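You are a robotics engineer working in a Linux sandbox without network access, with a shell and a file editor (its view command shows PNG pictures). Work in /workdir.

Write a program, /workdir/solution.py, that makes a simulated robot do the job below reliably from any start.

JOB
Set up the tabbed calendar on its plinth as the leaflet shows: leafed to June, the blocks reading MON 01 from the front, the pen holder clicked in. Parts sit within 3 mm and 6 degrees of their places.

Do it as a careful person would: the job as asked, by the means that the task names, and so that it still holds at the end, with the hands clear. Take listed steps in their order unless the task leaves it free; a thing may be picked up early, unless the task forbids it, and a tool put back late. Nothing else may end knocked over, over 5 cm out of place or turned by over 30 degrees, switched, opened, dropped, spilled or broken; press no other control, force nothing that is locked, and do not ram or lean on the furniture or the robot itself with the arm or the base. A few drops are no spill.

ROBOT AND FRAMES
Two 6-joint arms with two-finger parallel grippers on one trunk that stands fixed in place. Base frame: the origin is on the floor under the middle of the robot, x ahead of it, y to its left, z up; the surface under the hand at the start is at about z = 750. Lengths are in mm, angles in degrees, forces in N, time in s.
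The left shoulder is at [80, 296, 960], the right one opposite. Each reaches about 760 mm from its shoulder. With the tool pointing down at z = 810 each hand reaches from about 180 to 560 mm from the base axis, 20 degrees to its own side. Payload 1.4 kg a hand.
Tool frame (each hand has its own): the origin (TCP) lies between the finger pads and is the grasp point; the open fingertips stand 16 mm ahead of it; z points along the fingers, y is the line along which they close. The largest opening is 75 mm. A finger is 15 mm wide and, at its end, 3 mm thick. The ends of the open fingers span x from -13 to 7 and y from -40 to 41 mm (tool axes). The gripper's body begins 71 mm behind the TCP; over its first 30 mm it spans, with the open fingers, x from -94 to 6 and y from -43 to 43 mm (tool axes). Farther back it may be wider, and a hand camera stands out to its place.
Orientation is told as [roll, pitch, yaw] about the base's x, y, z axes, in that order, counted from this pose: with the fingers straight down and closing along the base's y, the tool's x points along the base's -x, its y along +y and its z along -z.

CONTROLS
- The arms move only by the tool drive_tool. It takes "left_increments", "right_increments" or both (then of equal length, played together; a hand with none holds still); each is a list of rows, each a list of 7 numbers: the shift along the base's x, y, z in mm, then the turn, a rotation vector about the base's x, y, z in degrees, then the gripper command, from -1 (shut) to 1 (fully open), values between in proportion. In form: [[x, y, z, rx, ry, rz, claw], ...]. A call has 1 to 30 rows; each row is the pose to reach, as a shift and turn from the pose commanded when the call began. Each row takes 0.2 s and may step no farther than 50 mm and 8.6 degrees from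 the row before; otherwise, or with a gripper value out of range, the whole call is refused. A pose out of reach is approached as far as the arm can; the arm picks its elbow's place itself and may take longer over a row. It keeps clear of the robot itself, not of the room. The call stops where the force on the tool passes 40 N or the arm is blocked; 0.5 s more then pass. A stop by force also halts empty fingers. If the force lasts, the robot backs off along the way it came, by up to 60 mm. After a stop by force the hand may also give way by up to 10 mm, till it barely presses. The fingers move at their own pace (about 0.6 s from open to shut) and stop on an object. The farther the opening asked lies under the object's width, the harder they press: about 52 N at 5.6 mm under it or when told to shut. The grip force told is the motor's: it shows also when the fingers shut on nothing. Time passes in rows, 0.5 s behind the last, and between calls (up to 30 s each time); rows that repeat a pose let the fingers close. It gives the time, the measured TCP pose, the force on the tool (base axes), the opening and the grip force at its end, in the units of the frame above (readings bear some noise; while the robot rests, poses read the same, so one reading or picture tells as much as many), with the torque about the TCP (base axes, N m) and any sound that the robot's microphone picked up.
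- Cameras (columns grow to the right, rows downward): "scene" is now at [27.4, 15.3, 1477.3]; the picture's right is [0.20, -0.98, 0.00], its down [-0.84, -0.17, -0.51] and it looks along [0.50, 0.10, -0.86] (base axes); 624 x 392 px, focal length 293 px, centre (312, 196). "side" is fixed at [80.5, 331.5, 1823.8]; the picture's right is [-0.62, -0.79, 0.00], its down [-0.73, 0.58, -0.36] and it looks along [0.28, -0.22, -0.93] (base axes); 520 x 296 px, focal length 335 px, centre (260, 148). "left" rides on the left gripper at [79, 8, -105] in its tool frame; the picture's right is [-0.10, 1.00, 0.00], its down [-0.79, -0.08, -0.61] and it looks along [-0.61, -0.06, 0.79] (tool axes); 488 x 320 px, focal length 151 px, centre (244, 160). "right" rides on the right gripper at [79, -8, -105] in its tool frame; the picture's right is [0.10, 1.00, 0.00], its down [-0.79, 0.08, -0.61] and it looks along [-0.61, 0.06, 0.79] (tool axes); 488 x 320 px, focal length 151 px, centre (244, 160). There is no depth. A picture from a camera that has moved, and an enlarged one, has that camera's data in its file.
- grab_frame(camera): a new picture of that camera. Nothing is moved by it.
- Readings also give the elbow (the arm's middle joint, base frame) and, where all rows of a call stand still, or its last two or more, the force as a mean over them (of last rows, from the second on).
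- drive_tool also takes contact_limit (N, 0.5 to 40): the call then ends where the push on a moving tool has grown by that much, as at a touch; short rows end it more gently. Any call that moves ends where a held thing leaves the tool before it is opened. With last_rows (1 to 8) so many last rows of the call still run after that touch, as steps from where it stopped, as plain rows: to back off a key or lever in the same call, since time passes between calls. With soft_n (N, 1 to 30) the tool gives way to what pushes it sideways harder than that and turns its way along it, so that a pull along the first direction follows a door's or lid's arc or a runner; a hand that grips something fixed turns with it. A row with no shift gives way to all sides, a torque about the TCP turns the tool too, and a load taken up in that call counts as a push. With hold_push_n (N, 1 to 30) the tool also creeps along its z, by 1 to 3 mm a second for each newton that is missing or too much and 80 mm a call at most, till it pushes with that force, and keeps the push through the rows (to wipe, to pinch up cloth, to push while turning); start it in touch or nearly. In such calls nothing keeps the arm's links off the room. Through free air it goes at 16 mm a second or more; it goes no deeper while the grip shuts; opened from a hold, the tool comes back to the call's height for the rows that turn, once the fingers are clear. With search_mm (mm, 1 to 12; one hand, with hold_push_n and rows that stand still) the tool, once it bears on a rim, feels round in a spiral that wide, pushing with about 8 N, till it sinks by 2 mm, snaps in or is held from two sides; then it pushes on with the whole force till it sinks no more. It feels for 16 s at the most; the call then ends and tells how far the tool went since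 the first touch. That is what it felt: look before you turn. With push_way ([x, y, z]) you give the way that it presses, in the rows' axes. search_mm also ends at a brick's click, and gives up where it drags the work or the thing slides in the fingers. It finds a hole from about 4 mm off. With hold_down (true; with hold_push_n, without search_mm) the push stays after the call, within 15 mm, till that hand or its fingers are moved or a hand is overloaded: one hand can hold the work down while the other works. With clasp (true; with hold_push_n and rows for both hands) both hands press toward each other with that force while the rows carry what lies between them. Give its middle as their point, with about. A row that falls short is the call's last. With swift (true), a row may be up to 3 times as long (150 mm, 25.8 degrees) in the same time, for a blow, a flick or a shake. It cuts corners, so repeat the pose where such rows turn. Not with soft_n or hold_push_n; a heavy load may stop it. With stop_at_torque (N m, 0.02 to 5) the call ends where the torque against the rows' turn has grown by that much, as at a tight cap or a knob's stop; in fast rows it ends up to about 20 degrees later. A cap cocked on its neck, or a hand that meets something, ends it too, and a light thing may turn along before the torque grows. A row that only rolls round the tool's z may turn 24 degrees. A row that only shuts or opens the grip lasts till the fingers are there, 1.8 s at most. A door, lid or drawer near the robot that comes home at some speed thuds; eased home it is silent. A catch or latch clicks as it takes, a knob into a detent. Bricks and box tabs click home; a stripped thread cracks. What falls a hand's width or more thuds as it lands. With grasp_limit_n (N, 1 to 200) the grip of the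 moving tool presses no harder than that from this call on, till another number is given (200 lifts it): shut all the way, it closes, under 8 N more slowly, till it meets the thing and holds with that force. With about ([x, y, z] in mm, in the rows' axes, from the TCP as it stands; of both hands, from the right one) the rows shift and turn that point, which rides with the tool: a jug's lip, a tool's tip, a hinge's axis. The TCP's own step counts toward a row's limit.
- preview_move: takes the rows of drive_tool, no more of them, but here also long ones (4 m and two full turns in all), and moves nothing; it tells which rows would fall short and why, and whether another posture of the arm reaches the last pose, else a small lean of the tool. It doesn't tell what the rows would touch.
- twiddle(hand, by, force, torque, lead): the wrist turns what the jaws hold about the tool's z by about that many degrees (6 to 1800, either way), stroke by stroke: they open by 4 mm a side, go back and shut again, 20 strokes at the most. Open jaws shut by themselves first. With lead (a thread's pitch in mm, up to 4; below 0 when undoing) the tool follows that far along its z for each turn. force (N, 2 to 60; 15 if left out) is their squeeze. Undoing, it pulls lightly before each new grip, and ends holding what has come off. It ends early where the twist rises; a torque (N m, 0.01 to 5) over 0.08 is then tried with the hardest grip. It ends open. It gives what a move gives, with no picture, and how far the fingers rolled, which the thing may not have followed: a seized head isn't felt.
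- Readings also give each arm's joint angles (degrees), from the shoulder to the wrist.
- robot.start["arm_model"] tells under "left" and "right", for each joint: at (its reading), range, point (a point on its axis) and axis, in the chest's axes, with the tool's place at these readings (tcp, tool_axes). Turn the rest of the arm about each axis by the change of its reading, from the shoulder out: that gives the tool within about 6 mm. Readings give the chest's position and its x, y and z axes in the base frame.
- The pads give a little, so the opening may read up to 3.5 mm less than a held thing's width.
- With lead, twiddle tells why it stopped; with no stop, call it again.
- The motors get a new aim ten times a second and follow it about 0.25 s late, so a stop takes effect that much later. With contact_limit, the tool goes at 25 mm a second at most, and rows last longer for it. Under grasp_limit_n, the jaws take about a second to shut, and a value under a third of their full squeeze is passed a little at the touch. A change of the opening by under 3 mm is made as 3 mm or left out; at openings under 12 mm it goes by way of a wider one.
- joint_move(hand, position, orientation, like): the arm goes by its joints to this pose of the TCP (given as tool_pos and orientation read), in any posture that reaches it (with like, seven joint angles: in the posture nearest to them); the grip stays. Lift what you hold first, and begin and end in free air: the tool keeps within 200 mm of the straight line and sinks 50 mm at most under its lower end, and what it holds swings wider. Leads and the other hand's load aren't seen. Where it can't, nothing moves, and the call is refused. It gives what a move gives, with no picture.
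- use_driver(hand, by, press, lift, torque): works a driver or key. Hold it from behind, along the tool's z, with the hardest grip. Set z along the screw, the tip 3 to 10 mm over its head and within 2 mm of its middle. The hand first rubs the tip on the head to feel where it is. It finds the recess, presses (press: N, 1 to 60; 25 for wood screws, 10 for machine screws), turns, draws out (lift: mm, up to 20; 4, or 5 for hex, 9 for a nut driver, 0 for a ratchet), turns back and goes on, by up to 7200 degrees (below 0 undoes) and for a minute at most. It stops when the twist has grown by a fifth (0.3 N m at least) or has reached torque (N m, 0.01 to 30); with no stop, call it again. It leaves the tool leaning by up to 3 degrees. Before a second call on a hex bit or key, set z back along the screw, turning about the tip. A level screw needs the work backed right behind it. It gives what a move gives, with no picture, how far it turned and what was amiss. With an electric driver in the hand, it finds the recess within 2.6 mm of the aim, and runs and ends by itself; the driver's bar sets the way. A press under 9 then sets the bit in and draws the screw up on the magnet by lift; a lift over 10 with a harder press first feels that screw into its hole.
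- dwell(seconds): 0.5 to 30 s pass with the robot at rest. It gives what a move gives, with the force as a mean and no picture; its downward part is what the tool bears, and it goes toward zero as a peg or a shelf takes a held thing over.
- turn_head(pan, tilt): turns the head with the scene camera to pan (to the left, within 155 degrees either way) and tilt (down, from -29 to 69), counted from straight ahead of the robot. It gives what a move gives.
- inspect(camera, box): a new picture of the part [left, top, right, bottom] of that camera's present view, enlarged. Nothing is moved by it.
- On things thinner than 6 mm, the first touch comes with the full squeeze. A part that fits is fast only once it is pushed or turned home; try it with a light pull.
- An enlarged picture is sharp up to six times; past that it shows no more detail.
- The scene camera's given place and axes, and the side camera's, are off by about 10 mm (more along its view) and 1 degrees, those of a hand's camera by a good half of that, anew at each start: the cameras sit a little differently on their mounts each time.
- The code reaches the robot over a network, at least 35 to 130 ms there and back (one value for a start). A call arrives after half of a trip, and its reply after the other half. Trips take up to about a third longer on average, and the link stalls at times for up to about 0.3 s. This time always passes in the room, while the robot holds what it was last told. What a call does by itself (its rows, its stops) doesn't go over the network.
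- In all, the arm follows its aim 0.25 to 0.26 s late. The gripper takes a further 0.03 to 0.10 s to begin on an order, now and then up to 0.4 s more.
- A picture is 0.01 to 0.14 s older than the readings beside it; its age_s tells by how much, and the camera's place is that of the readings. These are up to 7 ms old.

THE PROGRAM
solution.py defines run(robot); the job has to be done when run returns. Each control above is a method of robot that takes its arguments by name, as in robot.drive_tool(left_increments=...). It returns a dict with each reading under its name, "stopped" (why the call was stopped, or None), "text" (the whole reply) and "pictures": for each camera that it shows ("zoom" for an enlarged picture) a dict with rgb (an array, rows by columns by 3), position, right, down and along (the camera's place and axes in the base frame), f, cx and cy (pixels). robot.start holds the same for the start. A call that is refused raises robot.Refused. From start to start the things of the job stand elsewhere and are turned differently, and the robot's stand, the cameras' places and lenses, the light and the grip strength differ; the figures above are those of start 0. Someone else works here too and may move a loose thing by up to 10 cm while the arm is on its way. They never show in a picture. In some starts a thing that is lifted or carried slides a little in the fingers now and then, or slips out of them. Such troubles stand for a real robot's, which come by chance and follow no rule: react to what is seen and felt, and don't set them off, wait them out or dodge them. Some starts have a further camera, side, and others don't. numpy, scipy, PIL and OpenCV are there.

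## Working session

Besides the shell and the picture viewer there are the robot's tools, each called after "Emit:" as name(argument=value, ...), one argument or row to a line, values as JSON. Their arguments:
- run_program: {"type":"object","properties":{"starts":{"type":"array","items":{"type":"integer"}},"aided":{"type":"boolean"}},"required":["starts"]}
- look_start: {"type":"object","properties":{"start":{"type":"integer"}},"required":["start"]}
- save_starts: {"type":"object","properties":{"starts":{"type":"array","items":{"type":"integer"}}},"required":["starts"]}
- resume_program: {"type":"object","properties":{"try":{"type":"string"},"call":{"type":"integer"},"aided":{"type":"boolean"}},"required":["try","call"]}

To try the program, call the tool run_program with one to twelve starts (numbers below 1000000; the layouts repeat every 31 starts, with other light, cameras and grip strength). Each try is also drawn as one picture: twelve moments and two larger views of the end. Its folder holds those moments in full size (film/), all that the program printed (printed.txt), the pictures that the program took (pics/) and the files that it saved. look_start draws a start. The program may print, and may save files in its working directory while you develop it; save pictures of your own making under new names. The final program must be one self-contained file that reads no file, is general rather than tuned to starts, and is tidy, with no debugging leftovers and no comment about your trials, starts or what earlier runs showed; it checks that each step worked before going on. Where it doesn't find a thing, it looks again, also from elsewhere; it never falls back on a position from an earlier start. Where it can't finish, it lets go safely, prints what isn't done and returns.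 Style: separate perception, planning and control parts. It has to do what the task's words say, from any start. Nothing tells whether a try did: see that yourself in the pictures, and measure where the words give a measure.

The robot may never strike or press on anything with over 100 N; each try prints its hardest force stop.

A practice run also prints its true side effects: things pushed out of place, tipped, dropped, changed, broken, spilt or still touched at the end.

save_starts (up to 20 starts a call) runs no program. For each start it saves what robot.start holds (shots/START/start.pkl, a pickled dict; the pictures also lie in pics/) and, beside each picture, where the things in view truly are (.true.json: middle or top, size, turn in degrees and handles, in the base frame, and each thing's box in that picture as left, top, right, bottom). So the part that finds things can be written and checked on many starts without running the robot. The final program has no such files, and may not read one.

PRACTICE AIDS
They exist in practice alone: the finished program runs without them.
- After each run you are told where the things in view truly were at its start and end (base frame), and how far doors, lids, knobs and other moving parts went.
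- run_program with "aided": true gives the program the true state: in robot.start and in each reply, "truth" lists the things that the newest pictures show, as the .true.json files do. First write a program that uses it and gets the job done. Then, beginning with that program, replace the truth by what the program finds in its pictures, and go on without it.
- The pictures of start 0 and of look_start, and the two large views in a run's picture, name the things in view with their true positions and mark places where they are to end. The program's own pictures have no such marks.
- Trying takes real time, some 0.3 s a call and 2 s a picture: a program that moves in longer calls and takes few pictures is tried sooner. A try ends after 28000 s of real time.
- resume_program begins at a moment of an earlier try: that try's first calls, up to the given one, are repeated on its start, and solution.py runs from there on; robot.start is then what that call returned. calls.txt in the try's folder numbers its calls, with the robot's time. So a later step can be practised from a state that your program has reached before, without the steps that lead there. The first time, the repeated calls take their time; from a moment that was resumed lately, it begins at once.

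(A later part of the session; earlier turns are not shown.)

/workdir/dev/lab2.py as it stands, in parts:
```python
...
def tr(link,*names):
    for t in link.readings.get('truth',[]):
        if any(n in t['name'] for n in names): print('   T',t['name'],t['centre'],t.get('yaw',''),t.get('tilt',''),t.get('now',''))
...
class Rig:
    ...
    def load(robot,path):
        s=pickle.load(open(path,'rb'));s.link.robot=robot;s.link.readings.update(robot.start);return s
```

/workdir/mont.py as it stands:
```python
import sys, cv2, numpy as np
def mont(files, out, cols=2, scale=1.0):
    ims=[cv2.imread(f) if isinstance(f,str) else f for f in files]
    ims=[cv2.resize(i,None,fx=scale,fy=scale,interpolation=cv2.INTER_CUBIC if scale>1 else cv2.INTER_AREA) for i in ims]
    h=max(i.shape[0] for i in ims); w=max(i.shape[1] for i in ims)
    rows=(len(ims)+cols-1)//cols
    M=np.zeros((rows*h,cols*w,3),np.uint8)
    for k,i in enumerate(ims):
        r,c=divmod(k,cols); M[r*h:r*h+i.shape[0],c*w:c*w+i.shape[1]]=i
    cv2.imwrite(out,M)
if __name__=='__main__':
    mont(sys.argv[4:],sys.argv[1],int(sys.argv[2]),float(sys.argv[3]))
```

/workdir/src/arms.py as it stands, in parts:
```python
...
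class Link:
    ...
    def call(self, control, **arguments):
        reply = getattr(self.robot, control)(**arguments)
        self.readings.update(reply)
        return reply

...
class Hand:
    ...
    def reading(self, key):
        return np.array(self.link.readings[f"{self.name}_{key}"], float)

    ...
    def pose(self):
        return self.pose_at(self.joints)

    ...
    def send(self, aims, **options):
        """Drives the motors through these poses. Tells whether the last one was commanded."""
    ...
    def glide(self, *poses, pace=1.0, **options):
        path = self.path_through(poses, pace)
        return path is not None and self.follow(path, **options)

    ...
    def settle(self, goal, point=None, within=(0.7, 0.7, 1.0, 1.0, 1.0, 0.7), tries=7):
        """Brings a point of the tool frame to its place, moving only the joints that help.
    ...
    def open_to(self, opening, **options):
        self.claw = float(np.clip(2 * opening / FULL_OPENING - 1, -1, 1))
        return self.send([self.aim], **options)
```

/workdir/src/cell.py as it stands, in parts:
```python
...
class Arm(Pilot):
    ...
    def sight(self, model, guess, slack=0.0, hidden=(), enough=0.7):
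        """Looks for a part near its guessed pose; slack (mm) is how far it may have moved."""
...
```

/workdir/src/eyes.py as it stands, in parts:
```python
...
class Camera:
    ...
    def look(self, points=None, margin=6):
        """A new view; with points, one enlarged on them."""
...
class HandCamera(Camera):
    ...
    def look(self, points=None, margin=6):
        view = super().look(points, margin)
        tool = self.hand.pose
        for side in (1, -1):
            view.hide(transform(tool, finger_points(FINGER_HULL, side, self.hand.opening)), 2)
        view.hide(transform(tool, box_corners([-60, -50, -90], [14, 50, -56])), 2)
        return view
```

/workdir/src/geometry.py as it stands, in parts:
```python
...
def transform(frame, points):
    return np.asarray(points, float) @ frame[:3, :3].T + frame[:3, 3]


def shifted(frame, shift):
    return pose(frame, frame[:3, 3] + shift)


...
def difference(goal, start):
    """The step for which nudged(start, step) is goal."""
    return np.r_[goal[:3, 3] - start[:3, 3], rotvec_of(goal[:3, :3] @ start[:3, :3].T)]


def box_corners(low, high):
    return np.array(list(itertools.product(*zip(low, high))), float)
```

Emit:
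run_program(
  starts=[2,12],
  aided=true,
)

```text
start 2: the program ran to its end; ended at 44 s after 35 calls; force stops 0; side effects: none; picture: runs/023_start2/film.png
truly, at the start (base frame, mm): calendar plinth middle [470.0, -62.0, 764.0], turned 98.0 degrees; date cube middle [318.0, -32.0, 770.0], turned -13.0 degrees; tabbed calendar middle [426.0, 247.0, 794.0], turned -90.0 degrees; weekday block middle [365.0, -364.0, 770.0], turned -82.0 degrees; date cube middle [289.0, -281.0, 770.0], turned 43.0 degrees; desk pen middle [534.0, -383.0, 827.0], turned -90.0 degrees; pen holder middle [535.0, -325.0, 807.0], turned -90.0 degrees; desk pad middle [433.0, -53.0, 752.0], turned -90.0 degrees; back board middle [415.0, 246.0, 792.0], turned to -0.0 degrees (shut 0.0, open 28.0); tabbed january leaf middle [435.0, 245.0, 798.0], turned to -0.0 degrees (shut 0.0, open 329.0); tabbed march leaf middle [435.0, 245.0, 798.0], turned to -0.0 degrees (shut 0.0, open 329.0); tabbed may leaf middle [436.0, 245.0, 797.0], turned to -0.0 degrees (shut 0.0, open 329.0); tabbed july leaf middle [436.0, 245.0, 797.0], turned to -0.0 degrees (shut 0.0, open 329.0); tabbed september leaf middle [436.0, 245.0, 796.0], turned to -0.0 degrees (shut 0.0, open 329.0); tabbed november leaf middle [437.0, 245.0, 796.0], turned to -0.0 degrees (shut 0.0, open 329.0); tabbed february leaf middle [435.0, 249.0, 798.0], turned to -0.0 degrees (shut 0.0, open 329.0)
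truly, at the end (base frame, mm): calendar plinth middle [470.0, -62.0, 764.0], turned 98.0 degrees; date cube middle [318.0, -32.0, 770.0], turned -13.0 degrees; tabbed calendar middle [426.0, 247.0, 794.0], turned -90.0 degrees; weekday block middle [365.0, -364.0, 770.0], turned -82.0 degrees; date cube middle [289.0, -281.0, 770.0], turned 43.0 degrees; desk pen middle [534.0, -383.0, 827.0], turned -90.0 degrees; pen holder middle [535.0, -325.0, 807.0], turned -90.0 degrees; back board middle [415.0, 246.0, 792.0], turned to -0.0 degrees (shut 0.0, open 28.0); tabbed february leaf middle [435.0, 249.0, 798.0], turned to -0.0 degrees (shut 0.0, open 329.0); tabbed april leaf middle [435.0, 249.0, 798.0], turned to -0.0 degrees (shut 0.0, open 329.0); tabbed june leaf middle [436.0, 249.0, 797.0], turned to -0.0 degrees (shut 0.0, open 329.0); tabbed august leaf middle [436.0, 249.0, 797.0], turned to -0.0 degrees (shut 0.0, open 329.0); tabbed october leaf middle [436.0, 249.0, 796.0], turned to -0.0 degrees (shut 0.0, open 329.0); tabbed december leaf middle [437.0, 249.0, 796.0], turned to -0.0 degrees (shut 0.0, open 329.0); tabbed january leaf middle [435.0, 245.0, 798.0], turned to -0.0 degrees (shut 0.0, open 329.0); tabbed march leaf middle [435.0, 245.0, 798.0], turned to -0.0 degrees (shut 0.0, open 329.0)
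truly, parts that move: back board turns from 0 (shut) to 28 (open) degrees: -0 at the start, -0 to -0 on the way, -0 at the end; tabbed january leaf turns from 0 (shut) to 329 (open) degrees: -0 at the start, -0 to -0 on the way, -0 at the end; tabbed march leaf turns from 0 (shut) to 329 (open) degrees: -0 at the start, -0 to -0 on the way, -0 at the end; tabbed may leaf turns from 0 (shut) to 329 (open) degrees: -0 at the start, -0 to -0 on the way, -0 at the end; tabbed july leaf turns from 0 (shut) to 329 (open) degrees: -0 at the start, -0 to -0 on the way, -0 at the end; tabbed september leaf turns from 0 (shut) to 329 (open) degrees: -0 at the start, -0 to -0 on the way, -0 at the end; tabbed november leaf turns from 0 (shut) to 329 (open) degrees: -0 at the start, -0 to -0 on the way, -0 at the end; tabbed february leaf turns from 0 (shut) to 329 (open) degrees: -0 at the start, -0 to -0 on the way, -0 at the end
 [1] left 0.85 199 [ 10.5 -15.6  11.5  -2.   -4.1  -2.3]
 [2] left 0.79 180 [-1.6  0.4  1.6 -0.1  0.1  0.1]
 [3] left 0.81 189 [-2.9 -2.1  0.4  0.1 -0.  -0.2]
 [4] left 0.82 184 [ 0.7 -1.4  2.5  0.  -0.3 -0.3]
 [5] left 0.81 188 [ 2.1  1.3  0.9 -0.1 -0.1  0.1]
left [-0.3  0.4 -0.5  4.3  0.   2.2  9.4  0.  -4.8] 19.1
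 [6] right 0.94 177 [ 5.  -8.8 -3.2 -3.1  0.4  3.8]
 [7] right 0.77 165 [-1.6 -2.8 -2.6 -0.3  0.6 -0.5]
 [8] right 0.74 167 [-1.1  0.7 -0.3 -0.5 -0.  -0.3]
 [9] right 0.81 218 [ 0.3 -0.8 -1.8  0.  -0.1  0.2]
 [10] right 0.87 226 [ 0.2  0.4  1.8 -0.  -0.1  0.3]
right [ -0.1  -0.3  -0.2  -2.6  -2.3   4.2 -14.2  -9.5  -3.3] 37.6
saved calibrated clock 40.9 call 27
[-9.0, -9.0, -9.0, -9.0, -9.0, -9.0, -9.0, -9.0]
False
 [11] left 0.75 214 [-5.9  0.8 -6.8  0.3  0.7 -0.2]
0.0 [-183.9  557.2  233.    -0.5   -0.1  -97.9]
0.0 [1.  0.8 1.3] [-174.7  558.1  171.6    0.3    0.2  -98.1]
   T calendar plinth [470.0, -62.0, 764.0] 98.0 0 
   T calendar plinth [470.0, -62.0, 764.0] 98.0 0 
0.0
   T calendar plinth [470.0, -62.0, 764.0] 98.0 0

start 12: the program ran to its end; ended at 81 s after 55 calls; force stops 0; side effects: none; picture: runs/023_start12/film.png
truly, at the start (base frame, mm): calendar plinth middle [409.0, 61.0, 764.0], turned 80.0 degrees; date cube middle [542.0, -315.0, 769.0], turned 128.0 degrees; tabbed calendar middle [377.0, 339.0, 794.0], turned -91.0 degrees; weekday block middle [306.0, -270.0, 770.0], turned -83.0 degrees; date cube middle [252.0, -299.0, 770.0], turned -155.0 degrees; desk pen middle [475.0, -292.0, 827.0], turned -90.0 degrees; pen holder middle [476.0, -234.0, 807.0], turned -91.0 degrees; desk pad middle [379.0, 39.0, 752.0], turned -91.0 degrees; tabbed january leaf middle [386.0, 337.0, 798.0], turned to -0.0 degrees (shut 0.0, open 329.0); tabbed march leaf middle [386.0, 337.0, 798.0], turned to -0.0 degrees (shut 0.0, open 329.0); tabbed may leaf middle [386.0, 337.0, 797.0], turned to -0.0 degrees (shut 0.0, open 329.0); back board middle [366.0, 339.0, 792.0], turned to -0.0 degrees (shut 0.0, open 28.0); tabbed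 july leaf middle [387.0, 337.0, 797.0], turned to -0.0 degrees (shut 0.0, open 329.0); tabbed september leaf middle [387.0, 337.0, 796.0], turned to -0.0 degrees (shut 0.0, open 329.0); tabbed november leaf middle [387.0, 337.0, 796.0], turned to -0.0 degrees (shut 0.0, open 329.0); drilled block middle [476.0, -262.0, 772.0], turned -91.0 degrees
truly, at the end (base frame, mm): calendar plinth middle [409.0, 61.0, 764.0], turned 80.0 degrees; date cube middle [542.0, -315.0, 769.0], turned 128.0 degrees; tabbed calendar middle [377.0, 339.0, 794.0], turned -91.0 degrees; weekday block middle [306.0, -270.0, 770.0], turned -83.0 degrees; date cube middle [252.0, -299.0, 770.0], turned -155.0 degrees; desk pen middle [475.0, -292.0, 827.0], turned -90.0 degrees; pen holder middle [477.0, -234.0, 807.0], turned -91.0 degrees; back board middle [366.0, 339.0, 792.0], turned to -0.0 degrees (shut 0.0, open 28.0); tabbed february leaf middle [386.0, 341.0, 798.0], turned to -0.0 degrees (shut 0.0, open 329.0); tabbed april leaf middle [386.0, 341.0, 798.0], turned to -0.0 degrees (shut 0.0, open 329.0); tabbed june leaf middle [386.0, 341.0, 797.0], turned to -0.0 degrees (shut 0.0, open 329.0); tabbed august leaf middle [387.0, 341.0, 797.0], turned to -0.0 degrees (shut 0.0, open 329.0); tabbed january leaf middle [386.0, 337.0, 798.0], turned to -0.0 degrees (shut 0.0, open 329.0); tabbed october leaf middle [387.0, 341.0, 796.0], turned to -0.0 degrees (shut 0.0, open 329.0); tabbed march leaf middle [386.0, 337.0, 798.0], turned to -0.0 degrees (shut 0.0, open 329.0); tabbed december leaf middle [387.0, 341.0, 796.0], turned to -0.0 degrees (shut 0.0, open 329.0)
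truly, parts that move: tabbed january leaf turns from 0 (shut) to 329 (open) degrees: -0 at the start, -0 to -0 on the way, -0 at the end; tabbed march leaf turns from 0 (shut) to 329 (open) degrees: -0 at the start, -0 to -0 on the way, -0 at the end; tabbed may leaf turns from 0 (shut) to 329 (open) degrees: -0 at the start, -0 to -0 on the way, -0 at the end; back board turns from 0 (shut) to 28 (open) degrees: -0 at the start, -0 to -0 on the way, -0 at the end; tabbed july leaf turns from 0 (shut) to 329 (open) degrees: -0 at the start, -0 to -0 on the way, -0 at the end; tabbed september leaf turns from 0 (shut) to 329 (open) degrees: -0 at the start, -0 to -0 on the way, -0 at the end; tabbed november leaf turns from 0 (shut) to 329 (open) degrees: -0 at the start, -0 to -0 on the way, -0 at the end; tabbed february leaf turns from 0 (shut) to 329 (open) degrees: -0 at the start, -0 to -0 on the way, -0 at the end
 [1] left 0.93 217 [ 5.   2.3  0.1  1.6 -0.9 -1. ]
 [2] left 0.79 173 [-0.2  3.5 -1.   0.1  0.5  0.2]
 [3] left 0.75 172 [-1.2  1.5  0.5  0.2  0.1  0.4]
 [4] left 0.76 151 [-0.  -0.9  0.3 -0.2  0.1 -0. ]
 [5] left 0.78 178 [-2.7 -3.5  0.7 -0.3 -0.1 -0.5]
left [-0.6 -0.2 -0.2  0.2 -1.8  0.5 -2.4  2.1 -3.8] 19.9
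 [6] right 0.83 143 [ 4.8 10.2  4.7  1.5 -1.4 -0.6]
 [7] right 0.82 158 [ 0.7 -1.1 -0.7 -0.2 -0.4 -0.3]
 [8] right 0.76 163 [-1.7  1.3  0.9  0.   0.2  0.1]
 [9] right 0.75 183 [-1.5 -1.3 -1.2 -0.2 -0.  -0.2]
 [10] right 0.62 167 [ 0.   0.   0.3  0.1  0.3 -0.1]
 [11] right 0.8 127 [-1.4  2.8  2.1  0.  -0.2  0.4]
right [ 0.2  0.2 -0.3  2.3 -0.  -0.4  8.3 -3.5 -2.6] 44.0
saved calibrated clock 49.3 call 30
[-9.0, 0.33, -0.21, -9.0, -9.0, -9.0, -9.0, -9.0]
True
 [12] left 0.83 136 [-1.4  0.   0.3  0.   0.4 -0.4]
0.0 [ 3.8 -0.5  5.7 -0.1 -1.1  0.3]
0.0 [ 2.4 -1.9 -1.2] [ 1.   0.4 -1.2  0.3 -0.1  0.2]
   T calendar plinth [409.0, 61.0, 764.0] 80.0 0 
   T calendar plinth [409.0, 61.0, 764.0] 80.0 0 
0.0
   T calendar plinth [409.0, 61.0, 764.0] 80.0 0
```

```bash
cd /workdir && ls runs/023_start12/pics | grep png | tr '\n' ' '; tail -28 runs/023_start12/calls.txt | cut -c1-170; cd runs/023_start12; python3 ../../mont.py /tmp/a.png 2 1.5 $(ls pics/*_left.png | tail -2)
```

```text
000_left.png 000_right.png 000_scene.png 000_side.png 004_scene.png 005_zoom.png 007_zoom.png 010_zoom.png 012_zoom.png 014_zoom.png 017_zoom.png 019_zoom.png 022_zoom.png 024_zoom.png 026_zoom.png 029_zoom.png 031_zoom.png 034_zoom.png 039_zoom.png 049_left.png 052_left.png 054_scene.png 058_scene.png 066_scene.png 28 44.1 s inspect
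29 48.6 s drive_tool
30 49.3 s drive_tool
31 52.7 s drive_tool
32 52.7 s inspect
33 53.7 s drive_tool
34 54.5 s drive_tool
35 55.3 s drive_tool
36 56.0 s drive_tool
37 56.8 s drive_tool
38 57.6 s drive_tool
39 58.4 s drive_tool
40 59.1 s drive_tool
41 59.2 s grab_frame
42 60.8 s drive_tool
43 61.0 s grab_frame
44 62.4 s drive_tool
45 62.4 s grab_frame
46 66.6 s drive_tool
47 70.8 s drive_tool
48 70.9 s grab_frame
49 72.1 s drive_tool
50 72.9 s drive_tool
51 73.8 s drive_tool
52 75.4 s drive_tool
53 76.6 s drive_tool
54 80.5 s drive_tool
55 80.6 s grab_frame
```

View /tmp/a.png

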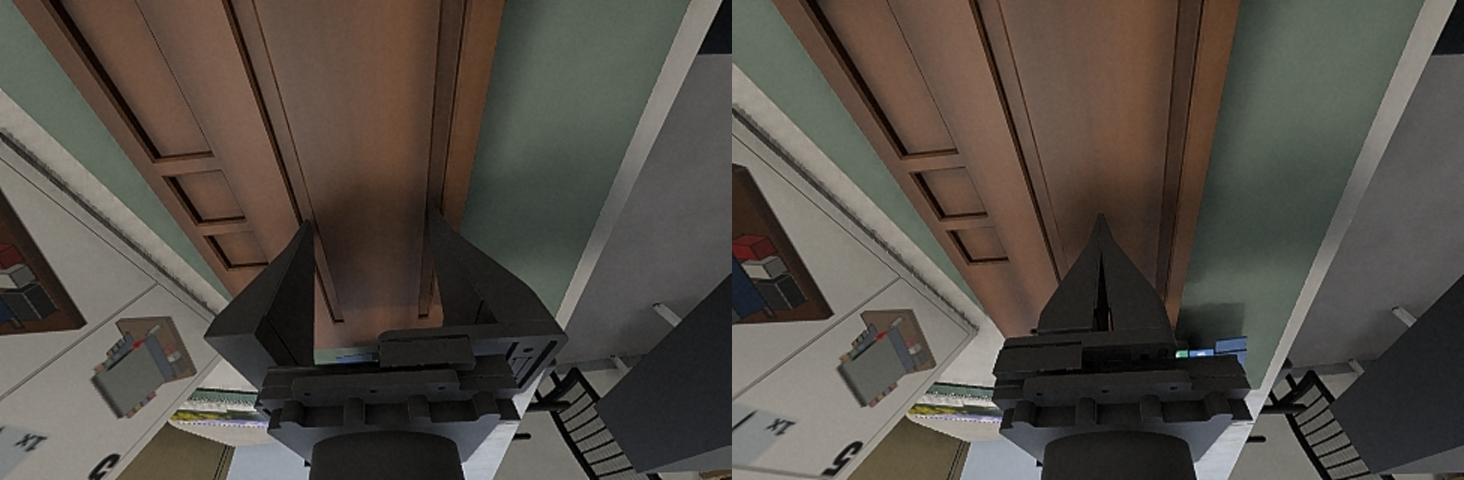

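```bash
cd /workdir && cat > solution.py <<'E'
import sys; sys.path.insert(0,'/workdir/dev')
from lab2 import *
def run(robot):
    g=Rig.load(robot,'/workdir/runs/023_start12/calibrated.pkl');P=g.P
    rib=lambda F,k:F@pose(rz(k)@TOOL_DOWN,[0,32,-5+16])
    a=g.L;k=0;h=a.hand
    print(a.go(shifted(rib(P,k),[0,0,70])))
    f=a.sight(PLINTH_EDGES,P);G=rib(f.frame,k)
    h.glide(shifted(G,[0,0,12]));h.settle(shifted(G,[0,0,10]));h.glide(shifted(G,[0,0,3]),pace=.3);h.settle(shifted(G,[0,0,2]),tries=3)
    st=lambda s:print(s,h.opening,h.reading('grip_force'),h.reading('force'),difference(h.pose,G))
    st('above')
    for d in(-2,-5,-8):
        h.send([shifted(h.aim,[0,0,-3])]);st('down')
    a.camera.look(transform(G,box_corners([-30,-50,0],[30,50,20])))
    for F in(8,15,25,52):
        h.open_to(0,grasp_limit_n=F);st(F);h.link.call('dwell',seconds=1);st(F)
        if h.opening<60: return
    a.camera.look(transform(G,box_corners([-30,-50,0],[30,50,20])))
    h.glide(shifted(G,[0,0,15]),pace=.3);st('lift');g.scene.look();tr(g.link,'plinth')
    h.glide(shifted(G,[0,0,45]),pace=.3);st('lift');g.scene.look();tr(g.link,'plinth')
    h.link.call('dwell',seconds=4);st('lift');g.scene.look();tr(g.link,'plinth')
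E
```

```text
(no output)
```

Emit:
resume_program(
  try="023_start12",
  call=30,
  aided=true,
)

```text
start 12: the program ran to its end; ended at 79 s after 27 calls; force stops 0; side effects: set plinth is still touched; picture: runs/024_start12/film.png
truly, at the start (base frame, mm): calendar plinth middle [409.0, 61.0, 764.0], turned 80.0 degrees; date cube middle [542.0, -315.0, 769.0], turned 128.0 degrees; tabbed calendar middle [377.0, 339.0, 794.0], turned -91.0 degrees; weekday block middle [306.0, -270.0, 770.0], turned -83.0 degrees; date cube middle [252.0, -299.0, 770.0], turned -155.0 degrees; desk pen middle [475.0, -292.0, 827.0], turned -90.0 degrees; pen holder middle [476.0, -234.0, 807.0], turned -91.0 degrees; desk pad middle [379.0, 39.0, 752.0], turned -91.0 degrees; tabbed january leaf middle [386.0, 337.0, 798.0], turned to -0.0 degrees (shut 0.0, open 329.0); tabbed march leaf middle [386.0, 337.0, 798.0], turned to -0.0 degrees (shut 0.0, open 329.0); tabbed may leaf middle [386.0, 337.0, 797.0], turned to -0.0 degrees (shut 0.0, open 329.0); back board middle [366.0, 339.0, 792.0], turned to -0.0 degrees (shut 0.0, open 28.0); tabbed july leaf middle [387.0, 337.0, 797.0], turned to -0.0 degrees (shut 0.0, open 329.0); tabbed september leaf middle [387.0, 337.0, 796.0], turned to -0.0 degrees (shut 0.0, open 329.0); tabbed november leaf middle [387.0, 337.0, 796.0], turned to -0.0 degrees (shut 0.0, open 329.0); drilled block middle [476.0, -262.0, 772.0], turned -91.0 degrees
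truly, at the end (base frame, mm): calendar plinth middle [403.0, 66.0, 803.0], turned 80.0 degrees; date cube middle [542.0, -315.0, 769.0], turned 128.0 degrees; tabbed calendar middle [380.0, 338.0, 805.0], turned -88.0 degrees; weekday block middle [306.0, -270.0, 770.0], turned -83.0 degrees; date cube middle [252.0, -299.0, 770.0], turned -155.0 degrees; desk pen middle [475.0, -292.0, 827.0], turned -90.0 degrees; pen holder middle [477.0, -234.0, 807.0], turned -91.0 degrees; desk pad middle [379.0, 39.0, 752.0], turned -91.0 degrees; tabbed november leaf middle [390.0, 337.0, 807.0], turned to -0.0 degrees (shut 0.0, open 329.0); tabbed september leaf middle [390.0, 337.0, 807.0], turned to -0.0 degrees (shut 0.0, open 329.0); tabbed july leaf middle [390.0, 337.0, 808.0], turned to -0.0 degrees (shut 0.0, open 329.0); tabbed may leaf middle [389.0, 337.0, 808.0], turned to -0.0 degrees (shut 0.0, open 329.0); tabbed march leaf middle [389.0, 337.0, 809.0], turned to -0.0 degrees (shut 0.0, open 329.0); tabbed january leaf middle [389.0, 337.0, 809.0], turned to -0.0 degrees (shut 0.0, open 329.0); back board middle [369.0, 338.0, 803.0], turned to -0.0 degrees (shut 0.0, open 28.0); tabbed december leaf middle [390.0, 341.0, 806.0], turned to -0.0 degrees (shut 0.0, open 329.0)
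truly, parts that move: tabbed january leaf turns from 0 (shut) to 329 (open) degrees: -0 at the start, -0 to -0 on the way, -0 at the end; tabbed march leaf turns from 0 (shut) to 329 (open) degrees: -0 at the start, -0 to -0 on the way, -0 at the end; tabbed may leaf turns from 0 (shut) to 329 (open) degrees: -0 at the start, -0 to -0 on the way, -0 at the end; back board turns from 0 (shut) to 28 (open) degrees: -0 at the start, -0 to -0 on the way, -0 at the end; tabbed july leaf turns from 0 (shut) to 329 (open) degrees: -0 at the start, -0 to -0 on the way, -0 at the end; tabbed september leaf turns from 0 (shut) to 329 (open) degrees: -0 at the start, -0 to -0 on the way, -0 at the end; tabbed november leaf turns from 0 (shut) to 329 (open) degrees: -0 at the start, -0 to -0 on the way, -0 at the end; tabbed february leaf turns from 0 (shut) to 329 (open) degrees: -0 at the start, -0 to -0 on the way, -0 at the end
True
 [1] left 0.85 137 [-1.4  0.8  0.1  0.1  0.3 -0.4]
above 75.1 0.0 [-0.4 -0.4  0.4] [ 0.1  0.1  1.1  0.  -0.6 -0.1]
down 75.1 0.1 [-1.6  1.4  1.7] [ 1.7 -0.7 -0.2 -0.1 -0.7 -0. ]
down 75.1 0.0 [-2.6  1.6  2.5] [ 1.4 -0.4 -0.8 -0.1 -0.7 -0. ]
down 75.1 0.0 [-1.5  0.9  4.8] [ 1.3 -0.5 -1.  -0.1 -0.7 -0. ]
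8 70.9 6.0 [-3.3  2.6  4.4] [ 0.3 -0.3 -1.3 -0.  -0.4 -0.1]
8 70.9 5.9 [-4.9  2.   4.4] [ 0.3 -0.3 -1.3 -0.  -0.4 -0.1]
15 70.9 16.3 [-2.2  1.6  5.6] [-0.  -0.7 -1.3 -0.  -0.4 -0.2]
15 70.9 16.6 [-2.3  1.9  5.7] [-0.  -0.7 -1.3 -0.  -0.4 -0.2]
25 70.7 22.0 [-2.2  0.9  5.4] [ 0.3 -0.8 -1.3 -0.  -0.4 -0.2]
25 70.7 21.9 [-1.9  1.2  5.5] [ 0.3 -0.8 -1.3 -0.  -0.4 -0.2]
52 70.6 54.4 [-2.   0.4  5.3] [ 0.3 -0.7 -1.3 -0.  -0.4 -0.2]
52 70.6 54.7 [-1.8  0.7  5.8] [ 0.3 -0.7 -1.3 -0.  -0.4 -0.2]
lift 70.6 55.1 [ 1.1 -0.8 -5.8] [-4.   2.6  3.4  0.7  1.2  0.2]
   T calendar plinth [404.0, 64.0, 766.0] 80.0 2 
lift 70.6 54.9 [ 3.6 -2.1 -9. ] [-5.2  3.6 41.1  1.5  1.6 -0.2]
   T calendar plinth [403.0, 66.0, 803.0] 80.0 2 
lift 70.6 54.7 [ 1.6 -1.1 -7.8] [-5.   3.7 41.2  1.5  1.6 -0.2]
   T calendar plinth [403.0, 66.0, 803.0] 80.0 2
```

```bash
cd /workdir && for r in 014 018 019; do echo "--- $r"; tail -n +4 runs/${r}_start1/solution.py; cat runs/${r}_start1/printed.txt | cut -c1-150; done
```

```text
--- 014
def run(robot):
    g,ex=Rig.load(robot,'/workdir/runs/012_start1/calibrated.pkl');P=ex['P'];L,R=g.L,g.R
    g.scene.look()
    t=truth(g.link,'tabbed calendar');C=pose(rz(t['yaw']),t['centre'])@offset(0,81.5,1)
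    L.swing(C@pose(rx(20)@rz(60)@TOOL_DOWN,[-30,-150,150]))
    v=L.cam.look();f=locate(v,CALENDAR_EDGES,C,(8,8,6,2,2,3),0.6);snap(v,(CALENDAR_EDGES,f.frame),tag='cal')
    print(f.support,f.count,difference(f.frame,C),f.spread);C=f.frame
    G=foot(-40,28,-1,x=-55);G=shifted(G,[0,0,-4])
    L.open_to(32)
    print(L.swing(C@shifted(G,[-30,-70,60])),L.glide(C@shifted(G,[-20,-45,0]),pace=0.6),L.settle(C@shifted(G,[-20,-45,0])))
    v=L.cam.look();f=locate(v,CALENDAR_EDGES,C,(4,4,4,1,1,1),0.5);snap(v,(CALENDAR_EDGES,f.frame),tag='near')
    print(f.support,f.count,difference(f.frame,C),f.spread)
    print(L.glide(C@G,pace=0.3),L.settle(C@G,within=(2,2,1,2,2,2),tries=2),difference(C@G,L.pose))
    v=L.cam.look();snap(v,(CALENDAR_EDGES,C),tag='at')
    L.open_to(0);print('opening',L.opening,L.reading('force'),difference(C@G,L.pose))
    tip=transform(G,FINGERTIP);piv=np.array([0,-36,-7.])
    arc=[shifted(G,piv+rx(-b)@(tip-piv)-tip) for b in (10,20,28)]
    print(L.glide(*[C@a for a in arc],C@shifted(arc[-1],[0,0,70]),pace=0.4),L.opening)
    g.scene.look(transform(C,box_corners([-200,-250,-30],[200,50,150])));tr(g.link,'tabbed cal','back b')
    Gr=foot(-40,0,-1,x=-55)
    H=pose(rz(-140)@ry(20),[420,0,950])@offset(0,85,0)
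    print(L.glide(shifted(L.pose,[0,0,40])),L.swing(H@Gr,pace=0.6),L.settle(H@Gr,within=(3,3,3,2,2,2)),L.opening)
    g.scene.look(transform(H,box_corners([-200,-250,-30],[200,100,100])));tr(g.link,'tabbed cal','back b')
    S=spine(50,35,1)
    R.open_to(50)
    print(R.swing(H@S@offset(0,0,-90)))
    v=R.cam.look();f=locate(v,CALENDAR_EDGES,L.pose@inverse(Gr),(10,10,10,3,3,3),0.6);snap(v,(CALENDAR_EDGES,f.frame),tag='right')
    print(f.support,f.count,difference(f.frame,L.pose@inverse(Gr)),f.spread)
    g.save('handover',P=P,H=f.frame)
0.9657954711094727 110 [-7.4  1.  -3.2  0.9  1.8 -0.4] [0.4 0.3 0.4 0.3 0.3 0.2]
True True True
0.655872849082485 55 [-2.5 -0.4 -3.8 -0.5  0.1 -0.2] [3.  3.2 0.7 0.3 0.3 0.8]
True True [ 0.1  0.8  0.4  0.2 -0.1 -0.3]
opening 4.3 [-1.1 -0.8  5.4] [-15.3  -3.4 -27.    2.7   7.4  -3.5]
True 3.7
   T tabbed calendar [431.0, 384.0, 874.0] -93.0 29   
   T back board [420.0, 384.0, 877.0]   -0.0 [-0.06, -1.0, -0.02] [494.0, 381.0, 836.0]
True True True 3.7
   T tabbed calendar [415.0, -3.0, 942.0] -143.0 20   
   T back board [409.0, 6.0, 941.0]   -0.0 [-0.75, -0.56, -0.35] [460.0, -61.0, 938.0]
True
0.35740851649095684 33 [-9.1  6.8  3.  -6.2 -5.1 -3. ] [3.9 8.1 1.8 0.9 0.3 1.7]
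saved handover clock 56.5 call 24
--- 018
def run(robot):
    g,ex=Rig.load(robot,'/workdir/runs/017_start1/probed.pkl');P=ex['P'];H=ex['H'];L,R=g.L,g.R
    S=lambda d,x=10,z=-1:H@spine(50,35,1,depth=d,x=x,z=z)
    def see(tag):
        g.scene.look(transform(H,box_corners([-200,-250,-100],[200,100,100])));print(tag,R.opening,place_of(R.pose));tr(g.link,'tabbed cal','back b')
    R.glide(S(2),pace=0.3);R.settle(S(2),tries=3)
    R.open_to(0,grasp_limit_n=200);Gs=inverse(H)@R.pose
    see('both')
    L.open_to(40);see('opened')
    L.glide(L.pose@offset(0,0,-70),pace=0.5);see('withdrawn');R.cam.look()
    L.swing(pose(TOOL_DOWN,[260,450,1020]))
    R.glide(shifted(R.pose,[0,0,70]),pace=0.5)
    goal=shifted(P@STAND,[-20,0,60])
    print(R.swing(goal@Gs,pace=0.5),R.settle(goal@Gs,within=(2,2,2,1,1,1)));H=goal;see('upright');R.cam.look()
    print('expected hinge',transform(R.pose@inverse(Gs),HINGE))
    g.save('upright',P=P,Gs=Gs)
both 11.5 [445.5 -90.4 934.4]
   T tabbed calendar [414.0, -2.0, 942.0] -144.0 21   
opened 11.2 [445.7 -90.5 934. ]
   T tabbed calendar [415.0, -2.0, 941.0] -144.0 21   
withdrawn 11.2 [445.3 -90.1 933.6]
   T tabbed calendar [415.0, -1.0, 940.0] -144.0 21   
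True True
upright 11.2 [454.1  58.7 998.8]
   T tabbed calendar [442.0, 87.0, 909.0] -94.0 77   
expected hinge [459.9  83.1 984.5]
saved upright clock 130.1 call 16
--- 019
def run(robot):
    g,ex=Rig.load(robot,'/workdir/runs/018_start1/upright.pkl');P=ex['P'];Gs=ex['Gs'];L,R=g.L,g.R
    vp=view_poses(L,transform(P,[-240,-170,190]),transform(P,[-30,10,45]));print([(round(a),b) for a,b,_ in vp[:8]],vp[0][2])
    L.open_to(0);L.swing(vp[0][2])
    def observe(tag):
        C=R.pose@inverse(Gs)
        v=L.cam.look(np.r_[transform(P,PLINTH_CORNERS),transform(C,CAL_CORNERS)],10)
        fc=locate(v,CALENDAR_EDGES,C,(8,8,8,2,2,2),0.6);v.hide(transform(fc.frame,np.r_[CAL_CORNERS,[[-130,-155,-85],[130,-155,-85]]]))
        fp=locate(v,PLINTH_EDGES,P,(8,8,8,2,2,2));v.free[:]=1;snap(v,(CALENDAR_EDGES,fc.frame),(PLINTH_EDGES,fp.frame),tag=tag)
        rel=inverse(fp.frame)@fc.frame;ft=offset(0,FOOT,-3)
        print(tag,round(fc.support,2),fc.count,round(fp.support,2),fp.count,'foot',difference(rel@ft,STAND@ft),'arm says',difference(inverse(P)@C@ft,STAND@ft),fc.spread)
        v=g.scene.look(np.r_[transform(P,PLINTH_CORNERS),transform(C,CAL_CORNERS)],10)
        return rel
    tipc=transform(inverse(Gs),[0,FOOT,-40])
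    for up in (25,12,12):
        goal=P@shifted(STAND,[0,0,up])@Gs
        R.glide(goal,pace=0.3);print(R.settle(goal,point=tipc,within=(1,1,1.5,0.8,0.5,0.5)))
        rel=observe(f'up{up}');Gs=inverse(P@rel)@R.pose
    g.save('above',P=P,Gs=Gs)
    for up in (5,0,-4):
        goal=P@shifted(STAND,[0,0,up])@Gs
        R.glide(goal,pace=0.1,learn=False);print(R.reading('force'));observe(f'down{up}')
    tr(g.link,'tabbed cal','back b')
    R.open_to(34);R.glide(R.pose@offset(0,0,-50),pace=0.4);observe('free')
    tr(g.link,'tabbed cal','back b')
    g.save('stood',P=P)
[(45, 180), (41, 165), (38, 195), (36, 150), (32, 135), (30, 210), (28, 120), (24, 105)] [[ -0.4   0.8   0.5 379.1]
 [  0.5   0.6  -0.6 208.4]
 [ -0.8  -0.1  -0.6 954.9]
 [  0.    0.    0.    1. ]]
True
up25 0.67 83 0.83 96 foot [-6.2  4.  18.1  0.7  0.7 -0.2] arm says [-1.1  0.5 24.7 -0.1 -0.  -0.2] [0.5 0.3 0.2 0.1 0.2 0.1]
True
up12 0.74 91 0.85 70 foot [ 0.3 -2.5 12.5  0.  -0.2  0.1] arm says [ 0.8 -0.5 12.8 -0.2 -0.2  0.1] [0.5 0.3 0.2 0.1 0.2 0.1]
True
up12 0.71 88 0.8 74 foot [-0.4  0.7 12.1  0.4 -0.1  0.2] arm says [-0.5 -0.  11.8  0.1 -0.1  0.1] [0.5 0.3 0.2 0.1 0.2 0.1]
saved above clock 140.1 call 13
[-0.1  0.5  0.2]
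down5 0.69 86 0.87 72 foot [ 0.5  0.2  4.6  0.   0.1 -0.1] arm says [ 0.3  0.1  4.6  0.1  0.1 -0.1] [0.5 0.3 0.2 0.1 0.2 0.1]
[3.  1.4 0.8]
down0 0.66 83 0.86 72 foot [ 0.2 -0.2 -0.4 -0.2  0.2 -0.1] arm says [ 0.4 -0.  -0.6  0.1  0.   0. ] [0.5 0.3 0.2 0.1 0.2 0.1]
[2.4 1.5 2.1]
down-4 0.68 84 0.87 73 foot [-0.3  0.1 -0.4 -0.4  0.2 -0.2] arm says [-1.8  0.2 -0.8  0.3  0.3  0. ] [0.5 0.3 0.2 0.1 0.2 0.1]
   T tabbed calendar [461.0, 84.0, 855.0] -94.0 76   
free 0.24 26 0.76 77 foot [ 26.4 -42.2  56.2  -0.2   1.8   1.7] arm says [16.7  9.1 51.   4.   3.9  0.6] [1.3 4.4 0.5 0.3 0.5 0.5]
   T tabbed calendar [461.0, 84.0, 855.0] -94.0 76   
saved stood clock 146.7 call 26
```

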